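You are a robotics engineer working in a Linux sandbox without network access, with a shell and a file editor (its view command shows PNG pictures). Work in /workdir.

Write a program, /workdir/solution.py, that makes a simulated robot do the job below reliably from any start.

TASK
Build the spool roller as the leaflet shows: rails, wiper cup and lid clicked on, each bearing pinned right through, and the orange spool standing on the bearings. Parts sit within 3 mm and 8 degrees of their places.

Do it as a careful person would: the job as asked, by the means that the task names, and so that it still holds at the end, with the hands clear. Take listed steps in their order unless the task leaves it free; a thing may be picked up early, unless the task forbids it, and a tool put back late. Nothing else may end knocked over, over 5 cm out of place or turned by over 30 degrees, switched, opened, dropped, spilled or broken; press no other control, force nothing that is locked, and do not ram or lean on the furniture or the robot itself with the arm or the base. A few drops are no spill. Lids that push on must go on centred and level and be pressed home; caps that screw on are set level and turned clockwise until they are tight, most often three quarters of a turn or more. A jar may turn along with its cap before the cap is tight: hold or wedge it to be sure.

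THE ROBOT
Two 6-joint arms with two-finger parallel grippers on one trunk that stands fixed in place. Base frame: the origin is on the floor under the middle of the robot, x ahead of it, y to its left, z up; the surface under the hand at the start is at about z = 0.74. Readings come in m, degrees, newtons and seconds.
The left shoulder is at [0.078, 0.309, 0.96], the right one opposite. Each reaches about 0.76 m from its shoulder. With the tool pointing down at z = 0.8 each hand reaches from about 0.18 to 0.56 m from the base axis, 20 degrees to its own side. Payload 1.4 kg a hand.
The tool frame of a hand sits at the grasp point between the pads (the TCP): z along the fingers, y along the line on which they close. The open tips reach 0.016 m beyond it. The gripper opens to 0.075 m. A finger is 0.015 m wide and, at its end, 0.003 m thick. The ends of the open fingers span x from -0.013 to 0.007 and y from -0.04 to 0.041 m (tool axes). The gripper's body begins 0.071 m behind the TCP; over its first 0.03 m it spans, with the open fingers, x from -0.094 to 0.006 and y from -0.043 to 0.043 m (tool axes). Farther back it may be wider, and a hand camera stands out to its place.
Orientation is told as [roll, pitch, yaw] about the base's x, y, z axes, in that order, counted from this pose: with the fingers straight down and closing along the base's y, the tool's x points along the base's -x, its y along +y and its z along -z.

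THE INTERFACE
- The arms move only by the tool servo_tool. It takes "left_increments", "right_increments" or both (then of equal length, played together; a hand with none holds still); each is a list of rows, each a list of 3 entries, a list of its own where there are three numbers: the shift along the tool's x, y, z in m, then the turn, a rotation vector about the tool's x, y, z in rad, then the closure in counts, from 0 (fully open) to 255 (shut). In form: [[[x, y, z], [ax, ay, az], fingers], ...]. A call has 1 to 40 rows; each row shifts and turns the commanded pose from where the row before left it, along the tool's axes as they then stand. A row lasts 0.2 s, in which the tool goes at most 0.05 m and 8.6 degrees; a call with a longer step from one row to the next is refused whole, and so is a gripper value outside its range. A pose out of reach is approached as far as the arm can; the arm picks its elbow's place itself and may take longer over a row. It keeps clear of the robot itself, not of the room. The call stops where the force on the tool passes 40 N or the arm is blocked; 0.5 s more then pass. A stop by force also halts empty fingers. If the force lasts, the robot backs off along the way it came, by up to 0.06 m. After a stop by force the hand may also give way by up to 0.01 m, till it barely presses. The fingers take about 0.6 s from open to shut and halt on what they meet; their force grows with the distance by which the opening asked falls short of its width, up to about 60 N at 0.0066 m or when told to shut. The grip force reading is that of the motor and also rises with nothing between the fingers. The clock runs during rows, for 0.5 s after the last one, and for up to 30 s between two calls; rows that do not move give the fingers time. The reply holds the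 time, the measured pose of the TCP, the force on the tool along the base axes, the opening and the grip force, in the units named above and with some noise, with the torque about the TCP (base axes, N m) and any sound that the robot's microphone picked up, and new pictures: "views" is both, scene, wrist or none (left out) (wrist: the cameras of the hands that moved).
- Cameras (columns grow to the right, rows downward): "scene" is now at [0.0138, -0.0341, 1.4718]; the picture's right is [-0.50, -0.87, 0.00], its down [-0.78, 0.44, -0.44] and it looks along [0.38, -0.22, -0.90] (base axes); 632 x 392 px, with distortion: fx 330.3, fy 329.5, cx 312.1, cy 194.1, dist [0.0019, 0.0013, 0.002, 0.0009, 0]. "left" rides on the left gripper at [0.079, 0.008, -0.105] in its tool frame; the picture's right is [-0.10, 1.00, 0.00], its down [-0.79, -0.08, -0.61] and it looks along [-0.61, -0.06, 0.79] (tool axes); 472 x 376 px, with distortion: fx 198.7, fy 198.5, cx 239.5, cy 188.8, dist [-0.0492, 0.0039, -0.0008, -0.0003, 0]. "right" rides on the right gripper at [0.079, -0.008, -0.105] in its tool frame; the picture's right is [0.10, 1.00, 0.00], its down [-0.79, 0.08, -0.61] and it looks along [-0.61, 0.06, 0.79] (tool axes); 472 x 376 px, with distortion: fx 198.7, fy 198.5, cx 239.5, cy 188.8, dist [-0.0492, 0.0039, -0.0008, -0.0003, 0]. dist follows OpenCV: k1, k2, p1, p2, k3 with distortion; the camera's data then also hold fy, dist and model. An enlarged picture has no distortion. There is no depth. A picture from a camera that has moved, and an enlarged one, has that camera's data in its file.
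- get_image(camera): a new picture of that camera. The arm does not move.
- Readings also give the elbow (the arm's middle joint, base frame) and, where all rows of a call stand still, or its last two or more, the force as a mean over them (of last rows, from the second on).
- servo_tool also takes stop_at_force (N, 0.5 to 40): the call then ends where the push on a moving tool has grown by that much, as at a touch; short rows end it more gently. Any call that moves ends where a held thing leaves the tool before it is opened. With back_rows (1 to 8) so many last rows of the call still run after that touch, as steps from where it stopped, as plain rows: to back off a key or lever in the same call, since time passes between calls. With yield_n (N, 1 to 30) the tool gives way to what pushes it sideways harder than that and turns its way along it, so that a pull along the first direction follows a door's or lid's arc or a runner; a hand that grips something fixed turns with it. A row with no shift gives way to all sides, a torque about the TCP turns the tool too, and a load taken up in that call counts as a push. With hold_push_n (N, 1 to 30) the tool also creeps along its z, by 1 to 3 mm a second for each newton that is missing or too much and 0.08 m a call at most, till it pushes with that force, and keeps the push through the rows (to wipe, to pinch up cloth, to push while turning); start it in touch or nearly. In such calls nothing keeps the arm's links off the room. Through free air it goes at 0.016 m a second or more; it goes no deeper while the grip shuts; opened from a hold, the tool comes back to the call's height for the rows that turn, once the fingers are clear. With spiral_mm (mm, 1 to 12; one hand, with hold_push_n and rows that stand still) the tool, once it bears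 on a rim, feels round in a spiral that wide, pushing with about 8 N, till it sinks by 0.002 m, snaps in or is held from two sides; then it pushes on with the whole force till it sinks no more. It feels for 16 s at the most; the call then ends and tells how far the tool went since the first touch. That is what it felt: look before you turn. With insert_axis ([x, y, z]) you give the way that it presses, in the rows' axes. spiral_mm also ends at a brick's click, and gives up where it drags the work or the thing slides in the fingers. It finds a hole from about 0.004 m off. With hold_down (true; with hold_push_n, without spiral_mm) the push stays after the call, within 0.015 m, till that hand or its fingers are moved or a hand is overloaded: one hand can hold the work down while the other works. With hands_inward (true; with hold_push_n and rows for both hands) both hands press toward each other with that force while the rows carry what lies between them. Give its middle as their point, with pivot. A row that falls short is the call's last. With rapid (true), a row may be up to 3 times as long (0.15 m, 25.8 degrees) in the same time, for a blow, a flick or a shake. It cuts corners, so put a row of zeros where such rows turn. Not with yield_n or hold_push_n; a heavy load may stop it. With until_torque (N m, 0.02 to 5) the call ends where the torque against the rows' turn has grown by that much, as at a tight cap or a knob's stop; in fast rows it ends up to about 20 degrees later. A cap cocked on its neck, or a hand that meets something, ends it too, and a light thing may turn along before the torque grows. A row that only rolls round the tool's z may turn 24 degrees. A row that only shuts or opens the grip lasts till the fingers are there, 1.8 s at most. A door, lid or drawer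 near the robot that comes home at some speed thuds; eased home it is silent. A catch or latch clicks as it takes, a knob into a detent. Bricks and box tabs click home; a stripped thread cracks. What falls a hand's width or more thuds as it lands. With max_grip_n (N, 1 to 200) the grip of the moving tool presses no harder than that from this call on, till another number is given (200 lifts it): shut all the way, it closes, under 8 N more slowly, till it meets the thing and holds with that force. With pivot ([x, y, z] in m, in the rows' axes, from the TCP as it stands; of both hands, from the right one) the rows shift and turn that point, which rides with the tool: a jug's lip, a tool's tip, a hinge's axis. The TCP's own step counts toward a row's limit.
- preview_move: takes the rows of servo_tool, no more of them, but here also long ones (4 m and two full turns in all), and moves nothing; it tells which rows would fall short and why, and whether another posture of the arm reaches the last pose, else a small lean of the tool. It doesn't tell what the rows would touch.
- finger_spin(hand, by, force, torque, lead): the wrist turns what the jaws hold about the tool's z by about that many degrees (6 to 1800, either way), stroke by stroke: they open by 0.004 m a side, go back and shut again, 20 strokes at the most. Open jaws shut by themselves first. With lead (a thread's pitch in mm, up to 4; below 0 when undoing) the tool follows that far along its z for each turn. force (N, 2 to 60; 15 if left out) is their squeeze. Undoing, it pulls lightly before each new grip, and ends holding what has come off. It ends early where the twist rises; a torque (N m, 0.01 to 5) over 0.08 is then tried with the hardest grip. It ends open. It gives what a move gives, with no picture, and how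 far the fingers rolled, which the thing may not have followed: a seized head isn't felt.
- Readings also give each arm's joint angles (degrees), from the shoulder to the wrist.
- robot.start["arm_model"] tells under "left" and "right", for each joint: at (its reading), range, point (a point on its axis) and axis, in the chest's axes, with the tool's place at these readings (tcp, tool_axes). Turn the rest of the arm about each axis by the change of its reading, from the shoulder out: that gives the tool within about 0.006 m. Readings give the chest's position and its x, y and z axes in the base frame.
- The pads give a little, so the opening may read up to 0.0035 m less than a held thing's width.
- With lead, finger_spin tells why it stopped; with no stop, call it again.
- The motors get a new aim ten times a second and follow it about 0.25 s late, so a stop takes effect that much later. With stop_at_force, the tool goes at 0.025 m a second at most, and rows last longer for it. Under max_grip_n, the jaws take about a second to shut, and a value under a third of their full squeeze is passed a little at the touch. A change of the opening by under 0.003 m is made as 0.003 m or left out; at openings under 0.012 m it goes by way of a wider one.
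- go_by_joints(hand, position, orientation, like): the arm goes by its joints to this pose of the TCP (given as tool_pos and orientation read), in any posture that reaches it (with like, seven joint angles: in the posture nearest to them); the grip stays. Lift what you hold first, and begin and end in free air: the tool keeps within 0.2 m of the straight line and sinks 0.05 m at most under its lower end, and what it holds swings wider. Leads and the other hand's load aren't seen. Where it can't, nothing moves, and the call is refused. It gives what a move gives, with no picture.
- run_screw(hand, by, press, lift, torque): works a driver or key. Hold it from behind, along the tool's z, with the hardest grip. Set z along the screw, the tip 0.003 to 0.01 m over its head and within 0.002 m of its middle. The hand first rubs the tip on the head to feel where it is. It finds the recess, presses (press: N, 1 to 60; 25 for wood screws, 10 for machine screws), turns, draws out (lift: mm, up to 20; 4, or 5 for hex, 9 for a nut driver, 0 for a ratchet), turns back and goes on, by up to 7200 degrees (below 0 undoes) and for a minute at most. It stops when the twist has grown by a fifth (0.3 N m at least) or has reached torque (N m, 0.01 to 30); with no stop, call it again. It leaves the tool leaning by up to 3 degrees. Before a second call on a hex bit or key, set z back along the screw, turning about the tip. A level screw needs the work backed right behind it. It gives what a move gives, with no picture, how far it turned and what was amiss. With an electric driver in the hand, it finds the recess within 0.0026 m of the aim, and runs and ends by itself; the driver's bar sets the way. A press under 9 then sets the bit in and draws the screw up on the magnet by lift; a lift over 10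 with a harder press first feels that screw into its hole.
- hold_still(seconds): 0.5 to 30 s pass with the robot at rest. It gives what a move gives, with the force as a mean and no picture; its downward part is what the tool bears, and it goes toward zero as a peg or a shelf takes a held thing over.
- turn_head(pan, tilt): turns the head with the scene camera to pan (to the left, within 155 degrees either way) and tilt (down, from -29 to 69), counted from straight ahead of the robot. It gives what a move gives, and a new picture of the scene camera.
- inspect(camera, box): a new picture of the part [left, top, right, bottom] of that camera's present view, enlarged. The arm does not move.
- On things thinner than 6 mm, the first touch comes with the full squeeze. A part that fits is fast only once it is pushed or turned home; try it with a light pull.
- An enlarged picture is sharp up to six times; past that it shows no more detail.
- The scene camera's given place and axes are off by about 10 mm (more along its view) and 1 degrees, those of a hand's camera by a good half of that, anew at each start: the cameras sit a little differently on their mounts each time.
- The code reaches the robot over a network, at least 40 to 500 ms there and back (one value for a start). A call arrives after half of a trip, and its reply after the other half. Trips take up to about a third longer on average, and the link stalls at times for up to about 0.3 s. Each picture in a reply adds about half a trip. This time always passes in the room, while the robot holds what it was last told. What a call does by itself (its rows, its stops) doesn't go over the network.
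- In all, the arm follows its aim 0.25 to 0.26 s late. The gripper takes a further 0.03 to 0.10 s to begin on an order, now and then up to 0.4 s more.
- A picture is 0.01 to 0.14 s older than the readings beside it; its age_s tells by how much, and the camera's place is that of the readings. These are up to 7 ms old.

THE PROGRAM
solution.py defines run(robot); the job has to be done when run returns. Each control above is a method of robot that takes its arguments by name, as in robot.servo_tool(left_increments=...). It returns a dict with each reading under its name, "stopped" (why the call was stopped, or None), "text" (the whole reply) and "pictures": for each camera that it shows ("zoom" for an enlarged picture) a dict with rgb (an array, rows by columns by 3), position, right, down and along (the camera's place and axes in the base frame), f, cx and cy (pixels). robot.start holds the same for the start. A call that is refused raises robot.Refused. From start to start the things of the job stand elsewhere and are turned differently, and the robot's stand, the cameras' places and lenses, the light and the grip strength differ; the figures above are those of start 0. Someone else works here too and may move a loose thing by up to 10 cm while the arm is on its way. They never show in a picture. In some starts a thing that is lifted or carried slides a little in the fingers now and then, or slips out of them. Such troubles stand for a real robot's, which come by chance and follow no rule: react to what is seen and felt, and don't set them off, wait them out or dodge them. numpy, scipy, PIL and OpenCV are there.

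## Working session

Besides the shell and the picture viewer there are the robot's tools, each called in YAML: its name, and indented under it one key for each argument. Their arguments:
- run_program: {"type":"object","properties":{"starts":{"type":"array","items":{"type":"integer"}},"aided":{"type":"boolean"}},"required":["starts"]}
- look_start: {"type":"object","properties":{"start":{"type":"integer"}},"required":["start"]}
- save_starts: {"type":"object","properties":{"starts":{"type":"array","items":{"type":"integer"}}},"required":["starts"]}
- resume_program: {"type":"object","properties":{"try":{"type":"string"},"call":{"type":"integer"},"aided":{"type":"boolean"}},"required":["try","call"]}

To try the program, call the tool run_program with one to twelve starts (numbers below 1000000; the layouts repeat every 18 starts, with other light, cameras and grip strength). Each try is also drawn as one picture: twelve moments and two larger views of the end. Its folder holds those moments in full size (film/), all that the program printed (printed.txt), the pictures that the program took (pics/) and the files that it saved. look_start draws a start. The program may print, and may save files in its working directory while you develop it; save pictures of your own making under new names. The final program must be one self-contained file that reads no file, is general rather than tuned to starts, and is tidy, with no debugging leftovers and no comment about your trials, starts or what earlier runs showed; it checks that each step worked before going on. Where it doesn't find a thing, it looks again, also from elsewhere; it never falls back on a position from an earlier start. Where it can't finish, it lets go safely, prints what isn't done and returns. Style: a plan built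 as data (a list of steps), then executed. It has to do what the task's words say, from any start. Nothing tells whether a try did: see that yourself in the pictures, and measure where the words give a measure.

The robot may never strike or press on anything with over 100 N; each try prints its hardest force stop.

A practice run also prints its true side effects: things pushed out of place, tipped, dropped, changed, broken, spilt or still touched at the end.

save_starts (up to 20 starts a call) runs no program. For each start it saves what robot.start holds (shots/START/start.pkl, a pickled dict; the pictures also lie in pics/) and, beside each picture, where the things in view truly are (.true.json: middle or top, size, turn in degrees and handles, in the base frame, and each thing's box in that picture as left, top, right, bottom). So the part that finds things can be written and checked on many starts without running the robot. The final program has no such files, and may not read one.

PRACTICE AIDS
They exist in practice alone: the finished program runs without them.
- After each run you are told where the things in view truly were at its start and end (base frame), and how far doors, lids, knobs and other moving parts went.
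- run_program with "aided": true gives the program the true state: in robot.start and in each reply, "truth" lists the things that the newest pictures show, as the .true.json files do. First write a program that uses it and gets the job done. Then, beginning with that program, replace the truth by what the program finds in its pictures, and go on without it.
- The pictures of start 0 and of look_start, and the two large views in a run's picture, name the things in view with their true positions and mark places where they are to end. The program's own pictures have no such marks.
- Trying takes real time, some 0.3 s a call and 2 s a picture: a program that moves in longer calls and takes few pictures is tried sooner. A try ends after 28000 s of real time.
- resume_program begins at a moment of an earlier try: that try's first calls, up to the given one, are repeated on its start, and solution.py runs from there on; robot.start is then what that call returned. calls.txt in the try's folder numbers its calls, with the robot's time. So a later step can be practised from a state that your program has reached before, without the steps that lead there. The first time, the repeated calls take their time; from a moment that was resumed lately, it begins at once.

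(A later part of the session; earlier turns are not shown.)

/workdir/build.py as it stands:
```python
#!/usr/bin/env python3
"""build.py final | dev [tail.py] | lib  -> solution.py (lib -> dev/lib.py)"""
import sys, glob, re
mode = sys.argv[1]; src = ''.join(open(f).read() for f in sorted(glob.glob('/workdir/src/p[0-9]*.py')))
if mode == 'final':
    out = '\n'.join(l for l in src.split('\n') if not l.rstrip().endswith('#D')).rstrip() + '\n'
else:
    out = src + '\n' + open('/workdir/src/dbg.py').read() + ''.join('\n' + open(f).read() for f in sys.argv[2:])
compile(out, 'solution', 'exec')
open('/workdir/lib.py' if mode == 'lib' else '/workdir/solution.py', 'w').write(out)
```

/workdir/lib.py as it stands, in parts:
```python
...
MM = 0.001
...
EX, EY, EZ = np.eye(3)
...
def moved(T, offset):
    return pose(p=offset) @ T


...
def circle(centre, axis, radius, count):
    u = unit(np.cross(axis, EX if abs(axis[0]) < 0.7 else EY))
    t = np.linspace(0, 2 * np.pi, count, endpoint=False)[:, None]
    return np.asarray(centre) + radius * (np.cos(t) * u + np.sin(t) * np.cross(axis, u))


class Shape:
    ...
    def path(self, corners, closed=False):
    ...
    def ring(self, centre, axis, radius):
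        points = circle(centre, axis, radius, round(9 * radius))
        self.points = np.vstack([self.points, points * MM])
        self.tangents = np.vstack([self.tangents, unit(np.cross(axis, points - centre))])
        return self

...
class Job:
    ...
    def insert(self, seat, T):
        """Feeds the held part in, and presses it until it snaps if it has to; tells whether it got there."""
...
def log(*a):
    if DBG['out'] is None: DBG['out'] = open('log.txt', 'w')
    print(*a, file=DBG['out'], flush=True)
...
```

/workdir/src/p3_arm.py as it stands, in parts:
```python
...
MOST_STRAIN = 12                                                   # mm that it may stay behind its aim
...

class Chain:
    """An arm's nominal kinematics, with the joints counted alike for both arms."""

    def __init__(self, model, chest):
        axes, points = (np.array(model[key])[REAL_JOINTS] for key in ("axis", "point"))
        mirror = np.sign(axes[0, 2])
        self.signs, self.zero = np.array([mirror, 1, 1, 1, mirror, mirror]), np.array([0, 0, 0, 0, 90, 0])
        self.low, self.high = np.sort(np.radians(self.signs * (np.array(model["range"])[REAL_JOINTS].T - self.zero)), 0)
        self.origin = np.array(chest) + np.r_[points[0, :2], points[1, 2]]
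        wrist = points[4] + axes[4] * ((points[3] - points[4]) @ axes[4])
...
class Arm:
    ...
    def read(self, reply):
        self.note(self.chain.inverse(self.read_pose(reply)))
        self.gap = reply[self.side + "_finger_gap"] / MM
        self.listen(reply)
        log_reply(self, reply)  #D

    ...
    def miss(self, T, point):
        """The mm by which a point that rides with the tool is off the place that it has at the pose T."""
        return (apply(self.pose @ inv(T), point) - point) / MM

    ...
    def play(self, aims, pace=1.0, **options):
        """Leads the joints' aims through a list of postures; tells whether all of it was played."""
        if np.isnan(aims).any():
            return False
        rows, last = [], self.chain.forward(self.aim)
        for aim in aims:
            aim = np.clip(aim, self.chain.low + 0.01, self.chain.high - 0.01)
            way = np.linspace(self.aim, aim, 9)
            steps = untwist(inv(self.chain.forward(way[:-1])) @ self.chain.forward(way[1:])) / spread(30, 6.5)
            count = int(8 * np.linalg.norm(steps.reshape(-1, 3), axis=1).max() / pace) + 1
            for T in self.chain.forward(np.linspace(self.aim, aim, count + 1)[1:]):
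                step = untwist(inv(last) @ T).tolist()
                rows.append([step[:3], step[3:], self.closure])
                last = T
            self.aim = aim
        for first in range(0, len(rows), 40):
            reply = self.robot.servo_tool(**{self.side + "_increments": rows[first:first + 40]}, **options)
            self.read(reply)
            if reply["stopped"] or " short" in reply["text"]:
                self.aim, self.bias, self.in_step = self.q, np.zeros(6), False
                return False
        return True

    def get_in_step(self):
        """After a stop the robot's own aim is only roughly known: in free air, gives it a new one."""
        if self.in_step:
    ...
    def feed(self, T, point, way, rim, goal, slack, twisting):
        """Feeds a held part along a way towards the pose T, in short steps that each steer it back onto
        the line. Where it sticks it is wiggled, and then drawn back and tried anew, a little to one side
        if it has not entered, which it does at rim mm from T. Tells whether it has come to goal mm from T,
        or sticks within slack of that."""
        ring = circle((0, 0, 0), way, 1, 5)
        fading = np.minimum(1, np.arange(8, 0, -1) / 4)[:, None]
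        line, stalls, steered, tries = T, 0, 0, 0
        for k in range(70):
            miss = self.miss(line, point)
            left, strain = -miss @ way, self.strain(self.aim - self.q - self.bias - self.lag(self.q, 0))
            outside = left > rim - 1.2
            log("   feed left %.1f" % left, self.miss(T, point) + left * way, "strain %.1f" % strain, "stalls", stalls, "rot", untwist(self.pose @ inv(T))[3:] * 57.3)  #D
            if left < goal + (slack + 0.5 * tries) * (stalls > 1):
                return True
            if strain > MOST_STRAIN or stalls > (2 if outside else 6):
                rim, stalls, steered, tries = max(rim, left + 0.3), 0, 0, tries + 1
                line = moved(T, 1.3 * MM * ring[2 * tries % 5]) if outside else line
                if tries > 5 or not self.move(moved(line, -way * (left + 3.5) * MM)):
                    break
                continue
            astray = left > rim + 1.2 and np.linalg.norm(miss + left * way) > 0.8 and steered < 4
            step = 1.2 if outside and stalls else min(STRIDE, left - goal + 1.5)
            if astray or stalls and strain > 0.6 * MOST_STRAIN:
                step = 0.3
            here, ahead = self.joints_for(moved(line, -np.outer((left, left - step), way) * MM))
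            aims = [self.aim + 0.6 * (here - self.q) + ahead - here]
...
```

```bash
cd /workdir && python3 - <<'E'
p='src/p3_arm.py'; s=open(p).read()
s=s.replace('''class Chain:
''','''def likeliest_opening(way, blocked):
    """The mm across a way at which an opening most likely lies, given the places where a part did not enter."""
    spots = np.vstack([circle((0, 0, 0), way, radius, 12) for radius in (0, 0.6, 1.2, 1.8, 2.4)])
    apart = ((spots[:, None] - np.reshape(blocked, (-1, 3))) ** 2).sum(2)
    return spots[(np.log(1 - 0.5 * np.exp(-apart / 1.3)).sum(1) - (spots ** 2).sum(1) / 2).argmax()]


class Chain:
''',1)
s=s.replace('''the line. Where it sticks it is wiggled, and then drawn back and tried anew, a little to one side
        if it has not entered, which it does at rim mm from T. Tells whether it has come to goal mm from T,
        or sticks within slack of that."""''','''the line. Where it sticks it is wiggled, and then drawn back and tried anew, a little to one side
        if it has not entered, which it does at rim mm from T. Tells whether it has come to goal mm from T,
        or sticks within slack of that."""''')
s=s.replace("        line, stalls, steered, tries = T, 0, 0, 0\n","        line, blocked, stalls, steered, tries = T, [], 0, 0, 0\n")
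s=s.replace('''                return True
            if strain > MOST_STRAIN or''','''                return True
            if outside and stalls:
                blocked.append(self.miss(T, point) + left * way)
            if strain > MOST_STRAIN or''')
s=s.replace("                line = moved(T, 1.3 * MM * ring[2 * tries % 5]) if outside else line\n","                line = moved(T, likeliest_opening(way, blocked) * MM) if outside else line\n")
open(p,'w').write(s)
E
python3 build.py lib; python3 - <<'E'
import sys; sys.path.insert(0,'/workdir')
from lib import *
b=[]
print(likeliest_opening(-EZ,b))
for p in [(0.5,0.6,0),(-0.6,1.2,0),(1.5,-.6,0),(-1.4,.5,0)]:
    b+=[p]*3; print(likeliest_opening(-EZ,b))
b=[]
for k in range(6):
    p=likeliest_opening(-EZ,b); b+=[p]*3; print(p)
print(likeliest_opening(-EZ,[(1.5,-1.5,0)]*3))
E
```

```text
[0. 0. 0.]
[-0.3  -0.52  0.  ]
[-0.3  -0.52  0.  ]
[-0.3  -0.52  0.  ]
[-0.6  -1.04  0.  ]
[0. 0. 0.]
[ 0.  -1.2  0. ]
[-0.   1.2  0. ]
[-1.2 -0.   0. ]
[1.2 0.  0. ]
[-0.9  -1.56  0.  ]
[0. 0. 0.]
```

```bash
cd /workdir && python3 build.py final && python3 dev/lint.py | grep -v "unused local"; wc -l solution.py; diff -r src src_037; ls
```

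```text
unused globals []
unknown attrs {'append': 488}
unused attrs []
long lines []
2074 solution.py
diff -r src/p3_arm.py src_037/p3_arm.py
21,27d20
< def likeliest_opening(way, blocked):
<     """The mm across a way at which an opening most likely lies, given the places where a part did not enter."""
<     spots = np.vstack([circle((0, 0, 0), way, radius, 12) for radius in (0, 0.6, 1.2, 1.8, 2.4)])
<     apart = ((spots[:, None] - np.reshape(blocked, (-1, 3))) ** 2).sum(2)
<     return spots[(np.log(1 - 0.5 * np.exp(-apart / 1.3)).sum(1) - (spots ** 2).sum(1) / 2).argmax()]
< 
< 
316c309
<         line, blocked, stalls, steered, tries = T, [], 0, 0, 0
---
>         line, stalls, steered, tries = T, 0, 0, 0
324,325d316
<             if outside and stalls:
<                 blocked.append(self.miss(T, point) + left * way)
328c319
<                 line = moved(T, likeliest_opening(way, blocked) * MM) if outside else line
---
>                 line = moved(T, 1.3 * MM * ring[2 * tries % 5]) if outside else line
build.py
dev
lib.py
log.txt
mont.py
pics
runs
shots
solution.py
src
src_028
src_031
src_033
src_035
src_037
start0
v
```

```bash
cd /workdir && cat src/p1_geom.py src/p2_vision.py
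```

```text
"""Builds the spool roller of the leaflet.

The head camera finds the parts, the ruled mat calibrates the arms, and edge models of the parts
are fitted to the hand cameras' pictures before every grip and every fit. PLAN lists the steps.
Lengths are in metres, except where shapes and offsets are written down, which is in millimetres.
"""
from contextlib import suppress
from dataclasses import dataclass, replace
from functools import cached_property, lru_cache
from itertools import product

import cv2
import numpy as np
from scipy import ndimage
from scipy.sparse.csgraph import dijkstra
from scipy.spatial import ConvexHull, KDTree
from scipy.spatial.transform import Rotation

MM = 0.001
TABLE = 0.74
EX, EY, EZ = np.eye(3)


class Trouble(Exception):
    """An attempt that did not work out."""


# ---------------------------------------------------------------- poses

def unit(v):
    v = np.asarray(v, float)
    return v / np.maximum(np.linalg.norm(v, axis=-1, keepdims=True), 1e-12)


def pose(R=np.eye(3), p=(0, 0, 0)):
    R, p = np.asarray(R, float), np.asarray(p, float)
    T = np.zeros(np.broadcast_shapes(R.shape[:-2], p.shape[:-1]) + (4, 4))
    T[..., :3, :3], T[..., :3, 3], T[..., 3, 3] = R, p, 1
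    return T


def spin(vector):
    """Rotation matrices of rotation vectors."""
    vector = np.asarray(vector, float)
    return Rotation.from_rotvec(vector.reshape(-1, 3)).as_matrix().reshape(vector.shape + (3,))


def turn(axis, degrees):
    return pose(spin(np.radians(degrees)[..., None] * np.asarray(axis)))


def shift(x=0, y=0, z=0):
    return pose(p=np.array([x, y, z]) * MM)


def moved(T, offset):
    return pose(p=offset) @ T


def twist(x):
    """The pose of six numbers: a shift and a rotation vector."""
    return pose(spin(x[..., 3:]), x[..., :3])


def untwist(T):
    turns = Rotation.from_matrix(T[..., :3, :3].reshape(-1, 3, 3)).as_rotvec()
    return np.concatenate([T[..., :3, 3], turns.reshape(T.shape[:-2] + (3,))], -1)


def inv(T):
    return np.linalg.inv(T)


def apply(T, points):
    return np.asarray(points) @ np.swapaxes(T[..., :3, :3], -1, -2) + T[..., None, :3, 3].reshape(
        T.shape[:-2] + (1,) * (np.ndim(points) > 1) + (3,))


def angle(a, b):
    return np.degrees(np.arccos(np.clip((unit(a) * unit(b)).sum(-1), -1, 1)))


def is_near(A, B, millimetres, degrees):
    return np.abs(untwist(inv(A) @ B) / spread(millimetres, degrees)).max() < 1


def spread(millimetres, degrees):
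    """Standard deviations of a pose, along and about three axes."""
    return np.r_[np.ones(3) * millimetres * MM, np.radians(np.ones(3) * degrees)]


# ---------------------------------------------------------------- shapes

def circle(centre, axis, radius, count):
    u = unit(np.cross(axis, EX if abs(axis[0]) < 0.7 else EY))
    t = np.linspace(0, 2 * np.pi, count, endpoint=False)[:, None]
    return np.asarray(centre) + radius * (np.cos(t) * u + np.sin(t) * np.cross(axis, u))


class Shape:
    """Edges to look for in pictures, and convex solids that hide things and can be bumped into."""

    def __init__(self):
        self.points, self.tangents, self.skin = np.zeros((3, 0, 3))
        self.tubes, self.solids, self.hulls = [], [], []

    def path(self, corners, closed=False):
        corners = np.array(corners, float)
        for a, b in list(zip(corners, np.roll(corners, -1, 0)))[:None if closed else -1]:
            count = max(1, round(np.linalg.norm(b - a) / 0.7))
            t = (np.arange(count)[:, None] + 0.5) / count
            self.points = np.vstack([self.points, (a + t * (b - a)) * MM])
            self.tangents = np.vstack([self.tangents, np.tile(unit(b - a), (count, 1))])
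        return self

    def ring(self, centre, axis, radius):
        points = circle(centre, axis, radius, round(9 * radius))
        self.points = np.vstack([self.points, points * MM])
        self.tangents = np.vstack([self.tangents, unit(np.cross(axis, points - centre))])
        return self

    def solid(self, corners, spacing=6):
        corners = np.array(corners, float) * MM
        hull = ConvexHull(corners)
        self.solids.append(hull.equations[np.unique(hull.equations.round(6), axis=0, return_index=True)[1]])
        self.hulls.append(corners[hull.vertices])
        skin = [corners[hull.vertices]]
        for face in corners[hull.simplices]:
            n = int(np.ptp(face, axis=0).max() / (0.7 * spacing * MM)) + 1
            skin.append(np.array([(i, j, n - i - j) for i in range(n + 1) for j in range(n + 1 - i)]) @ face / n)
        skin = np.vstack(skin)
        sparse = np.unique(np.round(skin / (spacing * MM)), axis=0, return_index=True)[1]
        self.skin = np.vstack([self.skin, skin[np.union1d(sparse, np.arange(len(hull.vertices)))]])
        return self

    def box(self, xs, ys, zs, spacing=6):
        return self.solid(list(product(xs, ys, zs)), spacing)

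    def prism(self, outline, offset):
        a = np.array(outline, float)
        self.path(a, True).path(a + offset, True)
        for corner in a:
            self.path([corner, corner + offset])
        return self.solid([*a, *(a + offset)])

    def lathe(self, profile, rings=(), origin=(0, 0, 0)):
        """A convex body turned about z from (height, radius) pairs; rings tells which of them show."""
        centres = [np.add(origin, h * EZ) for h, _ in profile]
        radii = [r for _, r in profile]
        for k in range(len(profile) - 1):
            self.tubes.append((centres[k] * MM, centres[k + 1] * MM, radii[k] * MM, radii[k + 1] * MM))
        for k in rings:
            self.ring(centres[k], EZ, radii[k])
        return self.solid(np.vstack([circle(c, EZ, r, 24) for c, r in zip(centres, radii)]))

    def edges(self, eye):
        """Points and tangents of all edges, with the outlines of round bodies as seen from the eye."""
        points, tangents = [self.points], [self.tangents]
        for a, b, r0, r1 in self.tubes:
            out = (eye - a) * (1, 1, 0)
            facing = (r0 + (r1 - r0) * (eye - a)[2] / (b - a)[2]) / max(np.linalg.norm(out), 1e-9)
            count = max(1, round(abs(b - a)[2] / (0.7 * MM)))
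            t = (np.arange(count)[:, None] + 0.5) / count
            for side in (-1, 1) if abs(facing) < 1 else ():
                n = facing * unit(out) + side * np.sqrt(1 - facing ** 2) * np.cross(EZ, unit(out))
                line = b - a + (r1 - r0) * n
                points.append(a + r0 * n + t * line)
                tangents.append(np.tile(unit(line), (count, 1)))
        return np.vstack(points), np.vstack(tangents)

    def hides(self, points, eye, grow):
        hidden = np.zeros(len(points), bool)
        for planes in self.solids:
            height = points @ planes[:, :3].T + planes[:, 3] - grow
            rate = (eye - points) @ planes[:, :3].T
            t = -height / np.where(np.abs(rate) < 1e-12, 1e-12, rate)
            hidden |= (np.where(rate < 0, t, 0).max(1, initial=0) < np.where(rate >= 0, t, 1).min(1, initial=1))
        return hidden

    def distance(self, points):
        """The least distance of the points from the solids, if under 30 mm; below zero inside."""
        least = 30 * MM
        for planes, hull in zip(self.solids, self.hulls):
            near = points[((points > hull.min(0) - least) & (points < hull.max(0) + least)).all(1)] \
                if least > 0 else points[((points > hull.min(0)) & (points < hull.max(0))).all(1)]
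            if len(near):
                least = min(least, (near @ planes[:, :3].T + planes[:, 3]).max(1).min())
        return least


def base_shape():
    s = Shape().prism([(91, 27, 0), (82, 36, 0), (-82, 36, 0), (-91, 27, 0),
                       (-91, -27, 0), (-82, -36, 0), (82, -36, 0), (91, -27, 0)], (0, 0, 11.7))
    for x, y in product((8, 38), (-20.5, 20.5)):
        s.lathe([(0, 4), (7, 4), (9, 2.75)], (0, 2), (x, y, 11.7))
    square = np.array([(1, 1, 0), (-1, 1, 0), (-1, -1, 0), (1, -1, 0)])
    foot, top = 5 * square + (-71, 0, 11.7), 3.5 * square + (-71, 0, 20.7)
    return s.prism(foot, (0, 0, 7)).path(top, True).solid([*(foot + (0, 0, 7)), *top])


def rail_shape():
    s = Shape()

    def outline(y):
        return [(-62, y, 0), (-62, y, 22), (-51, y, 35.5), (51, y, 35.5), (62, y, 22), (62, y, 0)]

    for side in (-1, 1):
        outer, inner = side * 10.25, side * 5.15
        s.path(outline(outer), True).path(outline(inner)[1:5]).solid(outline(outer) + outline(inner))
        for end in (-1, 1):
            s.path([(end * 51, inner, 35.5), (end * 51, outer, 35.5)])
            s.ring((end * 42, outer, 27), EY, 5).ring((end * 42, inner, 27), EY, 5)
        s.path([(side * 62, -10.25, 0), (side * 62, 10.25, 0)])
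        s.path([(side * 62, -10.25, 22), (side * 62, 10.25, 22)])
        s.path([(side * 57.6, -5.15, 22), (side * 57.6, 5.15, 22)])
        s.box((side * 57.6, side * 62), (-10.25, 10.25), (0, 22))
    return s.box((-26.3, 26.3), (-10.25, 10.25), (0, 21)).box((-62, 62), (-10.25, 10.25), (0, 11.3))


def bearing_shape():
    s = Shape().lathe([(-4.5, 15), (4.5, 15)], (0, 1))
    for z, radius in product((-4.5, 4.5), (5.1, 7.5, 12.7)):
        s.ring((0, 0, z), EZ, radius)
    return s


def pin_shape():
    return Shape().lathe([(-12, 7), (-11, 8), (0, 8)], (0, 2)).lathe([(0, 4.8), (20.5, 4.8), (23, 3.2)], (1, 2))


def cup_shape():
    s = Shape().lathe([(0, 14.75), (21.5, 14.75)], (0, 1)).lathe([(21.5, 12.05), (27, 12.05), (28, 11.25)], (0, 1, 2))
    return s.ring((0, 0, 28), EZ, 10)


def socket_shape():
    """The underside of the cup."""
    square = [(x * 5.15, y * 5.15, 0) for x, y in ((1, 1), (-1, 1), (-1, -1), (1, -1))]
    return Shape().path(square, True)


def plug_shape():
    return Shape().lathe([(-12.5, 9.2), (12.5, 9.2)], (0, 1))


def lid_shape():
    return Shape().lathe([(0, 14.75), (20, 14.75)], (0, 1)).lathe([(20, 3), (24, 3)], (1,)).ring((0, 0, 0), EZ, 12.3)


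def spool_shape():
    s = Shape().lathe([(-19, 52.5), (19, 52.5)], (0, 1))
    for side in (-1, 1):
        s.lathe([(side * 19, 70), (side * 22, 70)], (0, 1))
        s.ring((0, 0, side * 22), EZ, 62).ring((0, 0, side * 22), EZ, 28.5)
    return s


def leaflet_shape():
    return Shape().prism([(0, -210, 0), (0, 210, 0), (148.5, 210, 257), (148.5, -210, 257)], (3, 0, 0))


def on_both_fingers(gap, *corners):
    return [[(x, side * (y + gap / 2), z) for x, y, z in corners] for side in (-1, 1)]


def finger_outline(gap):
    """The edges of the fingers that the hand's camera sees, in the tool's frame."""
    s = Shape()
    for line in (((6, -0.1, 15.2), (-7.3, -0.1, 15.2), (-44.9, 1.8, -28)), ((6, 3, 14.5), (6, 6.1, -3)),
                 ((6, 7.85, -12), (6, 15.4, -30)), ((6, 0.9, 15.5), (6, 2, 15.5))):
        for corners in on_both_fingers(gap, *line):
            s.path(corners)
    return s


@lru_cache(None)
def hand_shape(gap, whole=False):
    """The fingers at an opening in mm and the gripper's plate, in the tool's frame; the whole hand
    has its motors and its camera too."""
    s = Shape().box((-94, 8), (-44, 44), (-100, -68), 14)
    knee = ((6.5, 0, -10), (6.5, 7.5, -10), (-29.5, 0, -10), (-29.5, 4, -10))
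    for corners in on_both_fingers(gap, (6.3, 0, 15.5), (6.3, 3, 15.5), (-7.3, 0, 15.5), (-7.3, 2.5, 15.5), *knee):
        s.solid(corners, 2.5)
    for corners in on_both_fingers(gap, *knee, (9, 0, -65), (9, 30, -65), (-78, 0, -65), (-78, 28, -65)):
        s.solid(corners, 7)
    heel = ((-94, 0, -48), (-94, 27, -48), (-55, 0, -38), (-55, 18, -38))
    for corners in on_both_fingers(gap, *heel, *product((-94, 8), (0, 29), (-78, -65))):
        s.solid(corners, 10)
    if whole:
        s.box((-91, -10), (-30, 30), (-260, -100), 22).box((-140, -40), (-40, 40), (-240, -170), 30)
        s.box((-10, 80), (-14, 14), (-134, -120), 18).box((75, 110), (-22, 22), (-140, -103), 14)
    return s


# ---------------------------------------------------------------- pictures

def camera_pose(picture):
    u, _, v = np.linalg.svd(np.array([picture["right"], picture["down"], picture["along"]]).T)
    return pose(u @ v, picture["position"])


def picture_box(picture, direction, zoom):
    """The box of a camera's view that is centred on a direction in the camera's frame."""
    size = np.array(picture["rgb"].shape[1::-1], float)
    slope = direction[:2] / max(direction[2], 1e-3)
    slope = slope * (1 + picture["dist"][0] * min(slope @ slope, 2))
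    half = size / zoom / 2
    middle = np.clip((picture["cx"], picture["cy"]) + picture["f"] * slope, half, size - half)
    return [*(middle - half).tolist(), *(middle + half).tolist()]


def sample(image, pixels):
    flat = pixels.reshape(-1, 2).astype(np.float32)
    rows = np.pad(flat, ((0, 1000 - len(flat) % 1000), (0, 0))).reshape(-1, 1000, 2)
    values = cv2.remap(image, rows[..., 0], rows[..., 1], cv2.INTER_LINEAR, borderMode=cv2.BORDER_REPLICATE)
    return values.reshape((-1,) + image.shape[2:])[:len(flat)].reshape(pixels.shape[:-1] + image.shape[2:])


def blur(image, sigma):
    return cv2.GaussianBlur(image.astype(np.float32), (0, 0), sigma)


TINTS = {"mat": (-0.29, -0.12), "grey": (0, -0.03), "wood": (0.26, -0.32), "yellow": (0.11, -0.68),
         "orange": (0.56, -0.66), "blue": (-0.6, 0.16), "green": (-0.28, -0.52)}


class View:
    """A picture without distortion, and the pose T of its camera. Tints are the logarithms of red and blue
    over green; the camera's colour cast is taken from the mat unless it is given."""

    def __init__(self, picture, cast=None):
        self.rgb, self.f, self.centre = picture["rgb"], picture["f"], np.array([picture["cx"], picture["cy"]])
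        self.size = np.array(self.rgb.shape[1::-1])
        self.T = camera_pose(picture)
        self.soft = blur(self.rgb, 0.7)
        self.logs = np.log(blur(self.rgb, 1.2) + 6)
        tints = self.logs[..., ::2] - self.logs[..., 1:2]
        self.cast = self.colour_cast(tints) if cast is None else cast
        self.tints = tints - self.cast
        red, blue = np.moveaxis(self.tints, 2, 0)
        self.mat = (red < -0.11) & (blue < 0.02) & (blue > red - 0.1)
        self.tensors = {}

    def colour_cast(self, tints):
        pixels = np.argwhere(np.linalg.norm(tints - TINTS["mat"], axis=2) < 0.27)
        before_robot = (np.abs(self.ground(pixels[:, ::-1])[:, :2] - (0.45, 0)) < (0.25, 0.4)).all(1)
        greens = tints[tuple(pixels[before_robot].T)]
        return np.median(greens, 0) - TINTS["mat"] if len(greens) > 1000 else np.zeros(2)

    @cached_property
    def masks(self):
        """The pixels of each colour."""
        nearest = np.argmin([np.linalg.norm(self.tints - tint, axis=2) for tint in TINTS.values()], 0)
        masks = {name: nearest == k for k, name in enumerate(TINTS)}
        shade = self.logs[..., 1] - np.median(self.logs[..., 1][self.mat if self.mat.any() else ...])
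        return dict(masks, pale=masks["grey"] & (shade > -0.05), dark=~self.mat & (shade < -0.25) | (shade < -0.9))

    @property
    def eye(self):
        return self.T[:3, 3]

    def pixels(self, points):
        local = (points - self.eye) @ self.T[:3, :3]
        return self.centre + self.f * local[..., :2] / np.maximum(local[..., 2:], 1e-3)

    def rays(self, pixels):
        slopes = (np.asarray(pixels, float) - self.centre) / self.f
        return np.concatenate([slopes, np.ones(slopes.shape[:-1] + (1,))], -1) @ self.T[:3, :3].T

    def ground(self, pixels, height=0.0):
        rays = self.rays(pixels)
        return self.eye + rays * (TABLE + height - self.eye[2]) / np.minimum(rays[..., 2:], -1e-3)

    def shows(self, points, border=4):
        pixels = self.pixels(points)
        return ((pixels > border) & (pixels < self.size - 1 - border)).all(-1)

    def tensor(self, sigma):
        """Products of the relative colour gradients, with the mat's own lines left out."""
        if sigma not in self.tensors:
            image = blur(self.rgb, sigma)
            gy, gx = np.gradient(image, axis=(0, 1)) / (image.mean(2, keepdims=True) + 30) * 2.5 * sigma
            products = np.dstack([(gx * gx).sum(2), (gx * gy).sum(2), (gy * gy).sum(2)])
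            products[ndimage.binary_erosion(self.mat, iterations=int(sigma) + 2, border_value=1)] = 0
            self.tensors[sigma] = products.astype(np.float32)
        return self.tensors[sigma]


# ---------------------------------------------------------------- the ruled mat

CELL = 0.02


def line_points(view, sigma):
    """Pixels on the middle of the mat's lines, with their normals."""
    grey = np.log(view.rgb.astype(np.float32).mean(2) + 8)
    gx, gy, xx, yy, xy = (ndimage.gaussian_filter(grey, sigma, order=order)
                          for order in ((0, 1), (1, 0), (0, 2), (2, 0), (1, 1)))
    bend = (xx + yy) / 2 - np.hypot((xx - yy) / 2, xy)
    heading = 0.5 * np.arctan2(2 * xy, xx - yy) + np.pi / 2
    normal = np.dstack([np.cos(heading), np.sin(heading)])
    step = normal * (-(gx * normal[..., 0] + gy * normal[..., 1]) / np.minimum(bend, -1e-9))[..., None]
    on_mat = ndimage.binary_erosion(ndimage.binary_closing(view.mat, iterations=2), iterations=2)
    found = on_mat & (bend * sigma ** 2 < -0.012) & (np.abs(step) < 0.55).all(2)
    return np.argwhere(found)[:, ::-1] + step[found], normal[found]


def straight_pieces(view, pixels, normals, sigma):
    """Groups line points into straight pieces: the axis each point's line crosses (or -1), and the pieces."""
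    local = np.c_[(pixels - view.centre) / view.f, np.ones(len(pixels))]
    planes = unit(np.cross(local, np.c_[-normals[:, 1], normals[:, 0], 0 * normals[:, 0]])) @ view.T[:3, :3].T
    usable = (np.abs(planes[:, :2]).min(1) < 0.25) & (unit(view.rays(pixels))[:, 2] < -0.3)
    crosses, pieces = np.full(len(pixels), -1), []
    for axis in (0, 1):
        chosen = np.nonzero(usable & (np.abs(planes[:, :2]).argmax(1) == axis))[0]
        where = tuple(np.round(pixels[chosen]).astype(int).clip(0, view.size - 1).T[::-1])
        mask = np.zeros(view.rgb.shape[:2], np.uint8)
        mask[where] = 1
        labels = cv2.connectedComponents(cv2.dilate(mask, np.ones((2, 2))))[1][where]
        for label in np.nonzero(np.bincount(labels) >= 7)[0]:
            members = chosen[labels == label]
            middle = local[members].mean(0)
            _, sizes, directions = np.linalg.svd(local[members] - middle, full_matrices=False)
            if sizes[1] * view.f / np.sqrt(len(members)) < 0.5 * sigma:
                pieces.append((*unit(np.cross(middle, directions[0])), 1 - axis, 0.5 / (sizes[0] * view.f) + 0.003))
                crosses[members] = axis
    return crosses, np.array(pieces).reshape(-1, 5)


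def locate_on_mat(view, origin, doubt):
    """The camera's pose from the mat's lines, or None. Two lines cross at the origin; the pose is
    the one within half a cell of view.T, whose height may be off by the doubt."""
    height = view.eye[2] - TABLE
    sigma = float(np.clip(0.35 * MM * view.f / (1.4 * height), 1, 2))
    pixels, normals = line_points(view, sigma)
    crosses, pieces = straight_pieces(view, pixels, normals, sigma)
    if min(np.sum(pieces[:, 3] == axis) for axis in (0, 1)) < 8:
        return None
    R, runs, noise = view.T[:3, :3], np.eye(3)[pieces[:, 3].astype(int)], pieces[:, 4]
    for scale in (0.2, 0.1, 0.05, 0.03, 0.02, 0.01, 0.005, 0.005):
        planes = pieces[:, :3] @ R.T
        errors, J = (planes * runs).sum(1), np.cross(planes, runs)
        weights = 1 / noise ** 2 / (1 + (errors / (scale + noise)) ** 2) ** 2
        R = spin(-np.linalg.solve(J.T * weights @ J + 400 * np.eye(3), J.T * weights @ errors)) @ R
    used = crosses >= 0
    local = view.rays(pixels[used]) @ view.T[:3, :3]
    across, rays = np.eye(3)[crosses[used]], local @ R.T
    heights = height + np.linspace(-1, 1, 161) * min(0.2 * height, 3 * doubt)
    waves = np.exp(2j * np.pi * heights[:, None] * (rays * across).sum(1) / -rays[:, 2] / CELL) * unit(rays)[:, 2] ** 4
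    waves = waves @ across[:, :2]
    best = np.abs(waves).sum(1).argmax()
    eye = np.r_[origin - np.angle(waves[best]) * CELL / 2 / np.pi, TABLE + heights[best]]
    eye[:2] += CELL * np.round((view.eye[:2] - eye[:2]) / CELL)
    for scale in sigma * np.array([3, 2, 1.5, 1, 0.7, 0.5, 0.4, 0.4, 0.4]):
        rays = local @ R.T
        depth = (TABLE - eye[2]) / rays[:, 2]
        line = ((eye + rays * depth[:, None] - np.r_[origin, 0]) * across).sum(1) / CELL
        slope = across - np.outer((rays * across).sum(1) / rays[:, 2], EZ)
        gain = view.f / depth / np.linalg.norm((slope @ R)[:, :2], axis=1)
        errors = (line - np.round(line)) * CELL * gain
        J = np.c_[slope, np.cross(rays * depth[:, None], slope)] * gain[:, None]
        weights = (gain * CELL > 5 * sigma) / (1 + (errors / scale) ** 2) ** 2
        normal = J.T * weights @ J + np.eye(6)
        step = -np.linalg.solve(normal, J.T * weights @ errors)
        eye, R = eye + step[:3], spin(step[3:]) @ R
    good = np.abs(errors) < 0.6 * sigma
    log("   mat", len(pieces), "inl %.2f" % good.mean(), "sd", np.sqrt(np.diag(inv(normal))[:3]) / MM, "d", (eye - view.eye) / MM)  #D
    if good.mean() < 0.7 or np.sqrt(np.diag(inv(normal))[:3]).max() > 1.2 * MM + 0.002 * height:
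        return None
    return pose(R, eye)


# ---------------------------------------------------------------- fitting shapes to edges

def visible_edges(view, bodies, others, spacing=3):
    """Points and tangents on the edges of bodies (shape and pose each) that the view shows."""
    found = []
    for k, (shape, T) in enumerate(bodies):
        eye = apply(inv(T), view.eye)
        stride = max(1, round(spacing * np.linalg.norm(eye) / view.f / (0.7 * MM)))
        points, tangents = (a[::stride] for a in shape.edges(eye))
        seen = view.shows(apply(T, points))
        seen[seen] = ~shape.hides(points[seen], eye, -0.15 * MM)
        points = apply(T, points)
        for other, place in [*bodies[:k], *bodies[k + 1:]]:
            seen[seen] = ~other.hides(apply(inv(place), points[seen]), apply(inv(place), view.eye), -0.15 * MM)
        for other, place in others:
            seen[seen] = ~other.hides(apply(inv(place), points[seen]), apply(inv(place), view.eye), 0.4 * MM)
        found.append(np.c_[points, tangents @ T[:3, :3].T][seen])
    return np.hsplit(np.vstack(found), 2)


def edge_pixels(view, points, tangents):
    pixels = view.pixels(points)
    along = unit(view.pixels(points + 1e-4 * tangents) - pixels)
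    return pixels, along[..., ::-1] * (-1, 1)


def nearest_edges(view, pixels, normals, radius):
    """For each pixel, the way along its normal to the likeliest edge, and how clear that edge is."""
    offsets = np.arange(-radius - 1.5, radius + 1.6, 0.5)
    along = normals[:, ::-1] * (1, -1)
    profile = sum(sample(view.soft, (pixels + k * along)[:, None] + offsets[:, None] * normals[:, None])
                  for k in (-1.5, 0, 1.5)) / 3
    rise = np.linalg.norm(profile[:, 4:] - profile[:, :-4], axis=2)
    peak = (rise[:, 1:-1] >= rise[:, :-2]) & (rise[:, 1:-1] > rise[:, 2:])
    contrast = peak * rise[:, 1:-1] / (profile[:, 3:-3].mean(2) + 30)
    offsets = offsets[3:-3]
    best = (np.minimum(contrast, 0.35) * np.exp(-0.5 * (offsets / (0.6 * radius)) ** 2)).argmax(1)
    rows = np.arange(len(pixels))
    a, b, c = (rise[rows, best + k] for k in range(3))
    return (offsets[best] + 0.25 * (a - c) / np.minimum(a - 2 * b + c, -1e-6),
            np.clip((contrast[rows, best] - 0.04) / 0.12, 0, 1))


def edge_support(view, points, tangents, sigma):
    """How well the picture's edges run along the given ones, from 0 to 1 (for many poses at once)."""
    pixels, normals = edge_pixels(view, points, tangents)
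    xx, xy, yy = np.moveaxis(sample(view.tensor(sigma), pixels), -1, 0)
    nx, ny = np.moveaxis(normals, -1, 0)
    across = np.maximum(xx * nx * nx + 2 * xy * nx * ny + yy * ny * ny, 0)
    strength = np.maximum(np.sqrt(across) - 1.5 * np.sqrt(np.maximum(xx + yy - across, 0)), 0)
    return (strength / (strength + 0.08) * view.shows(points, 0)).mean(-1)


@dataclass
class Fit:
    change: np.ndarray      # carries the poses that were assumed to the poses that are seen
    match: float            # the share of the edge points that lie on an edge
    count: int              # the number of edge points in view
    surprise: float         # the squared size of the change, in standard deviations


def refine(view, bodies, others, frame, doubt, x, radii):
    """Pulls the bodies onto the picture's edges, starting from the twist x in the frame."""
    back, match, points = inv(frame), 0.0, []
    for radius in radii:
        change = frame @ twist(x) @ back
        points, tangents = visible_edges(view, [(s, change @ T) for s, T in bodies], others)
        if len(points) < 10:
            break
        pixels, normals = edge_pixels(view, points, tangents)
        offsets, clarity = nearest_edges(view, pixels, normals, radius)
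        goal, local = (pixels * normals).sum(1) + offsets, apply(back @ inv(change), points)
        for scale in radius / np.array([2, 3, 4]):
            errors = (view.pixels(apply(frame @ twist(x + 1e-5 * np.eye(7, 6, -1)), local)) * normals).sum(2) - goal
            errors, J = errors[0], (errors[1:] - errors[0]).T / 1e-5
            weights = 0.4 * clarity / (1 + (errors / scale) ** 2) ** 2 / max(scale, 1) ** 2
            x = x - np.linalg.solve(J.T * weights @ J + np.diag(doubt ** -2), J.T * weights @ errors + x / doubt ** 2)
        match = float(np.mean((clarity > 0.15) * np.exp(-0.5 * (errors / 0.8) ** 2)))
    return Fit(frame @ twist(x) @ back, match, len(points), float(np.sum((x / doubt) ** 2)))


def fit(view, bodies, others, frame, doubt, seeds=4):
    """Fits bodies that move as one, and may be off by the standard deviations in doubt along and about
    the frame's axes. Many poses are scored first, and the best are refined."""
    points, tangents = visible_edges(view, bodies, others)
    if len(points) < 10:
        return Fit(np.eye(4), 0.0, len(points), 0.0)
    some = slice(None, None, 1 + len(points) // 120)
    points, tangents = apply(inv(frame), points[some]), tangents[some] @ frame[:3, :3]
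    random = np.random.default_rng(0)
    guesses, width = np.zeros((1, 6)), 1.3
    unmoved = view.pixels(apply(frame, points))
    for _ in range(3):
        x = np.vstack([guesses, guesses[random.integers(len(guesses), size=900)]
                       + width * doubt * random.normal(size=(900, 6))])
        places = frame @ twist(x)
        placed = apply(places, points)
        pixels = view.pixels(placed)
        sigma = int(np.clip(np.median(np.abs(pixels - unmoved)) * width / 6, 1, 4))
        score = edge_support(view, placed, tangents @ np.swapaxes(places[:, :3, :3], 1, 2), sigma)
        score -= 0.003 * ((x / doubt) ** 2).sum(1)
        kept = []
        for k in np.argsort(-score)[:200]:
            if len(kept) < 2 * seeds and all(np.abs(pixels[k] - pixels[j]).mean() > 1.2 * sigma for j in kept):
                kept.append(k)
        guesses, width = x[kept], width / 2.8
    fits = [refine(view, bodies, others, frame, doubt, x, (4, 3)) for x in [np.zeros(6), *guesses[:seeds]]]
    best = max(fits, key=lambda f: f.match - 0.003 * f.surprise)
    best = refine(view, bodies, others, frame, doubt, untwist(inv(frame) @ best.change @ frame), (3, 2, 2))
    show_fit(view, bodies, others, frame, best, doubt)  #D
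    return best
```

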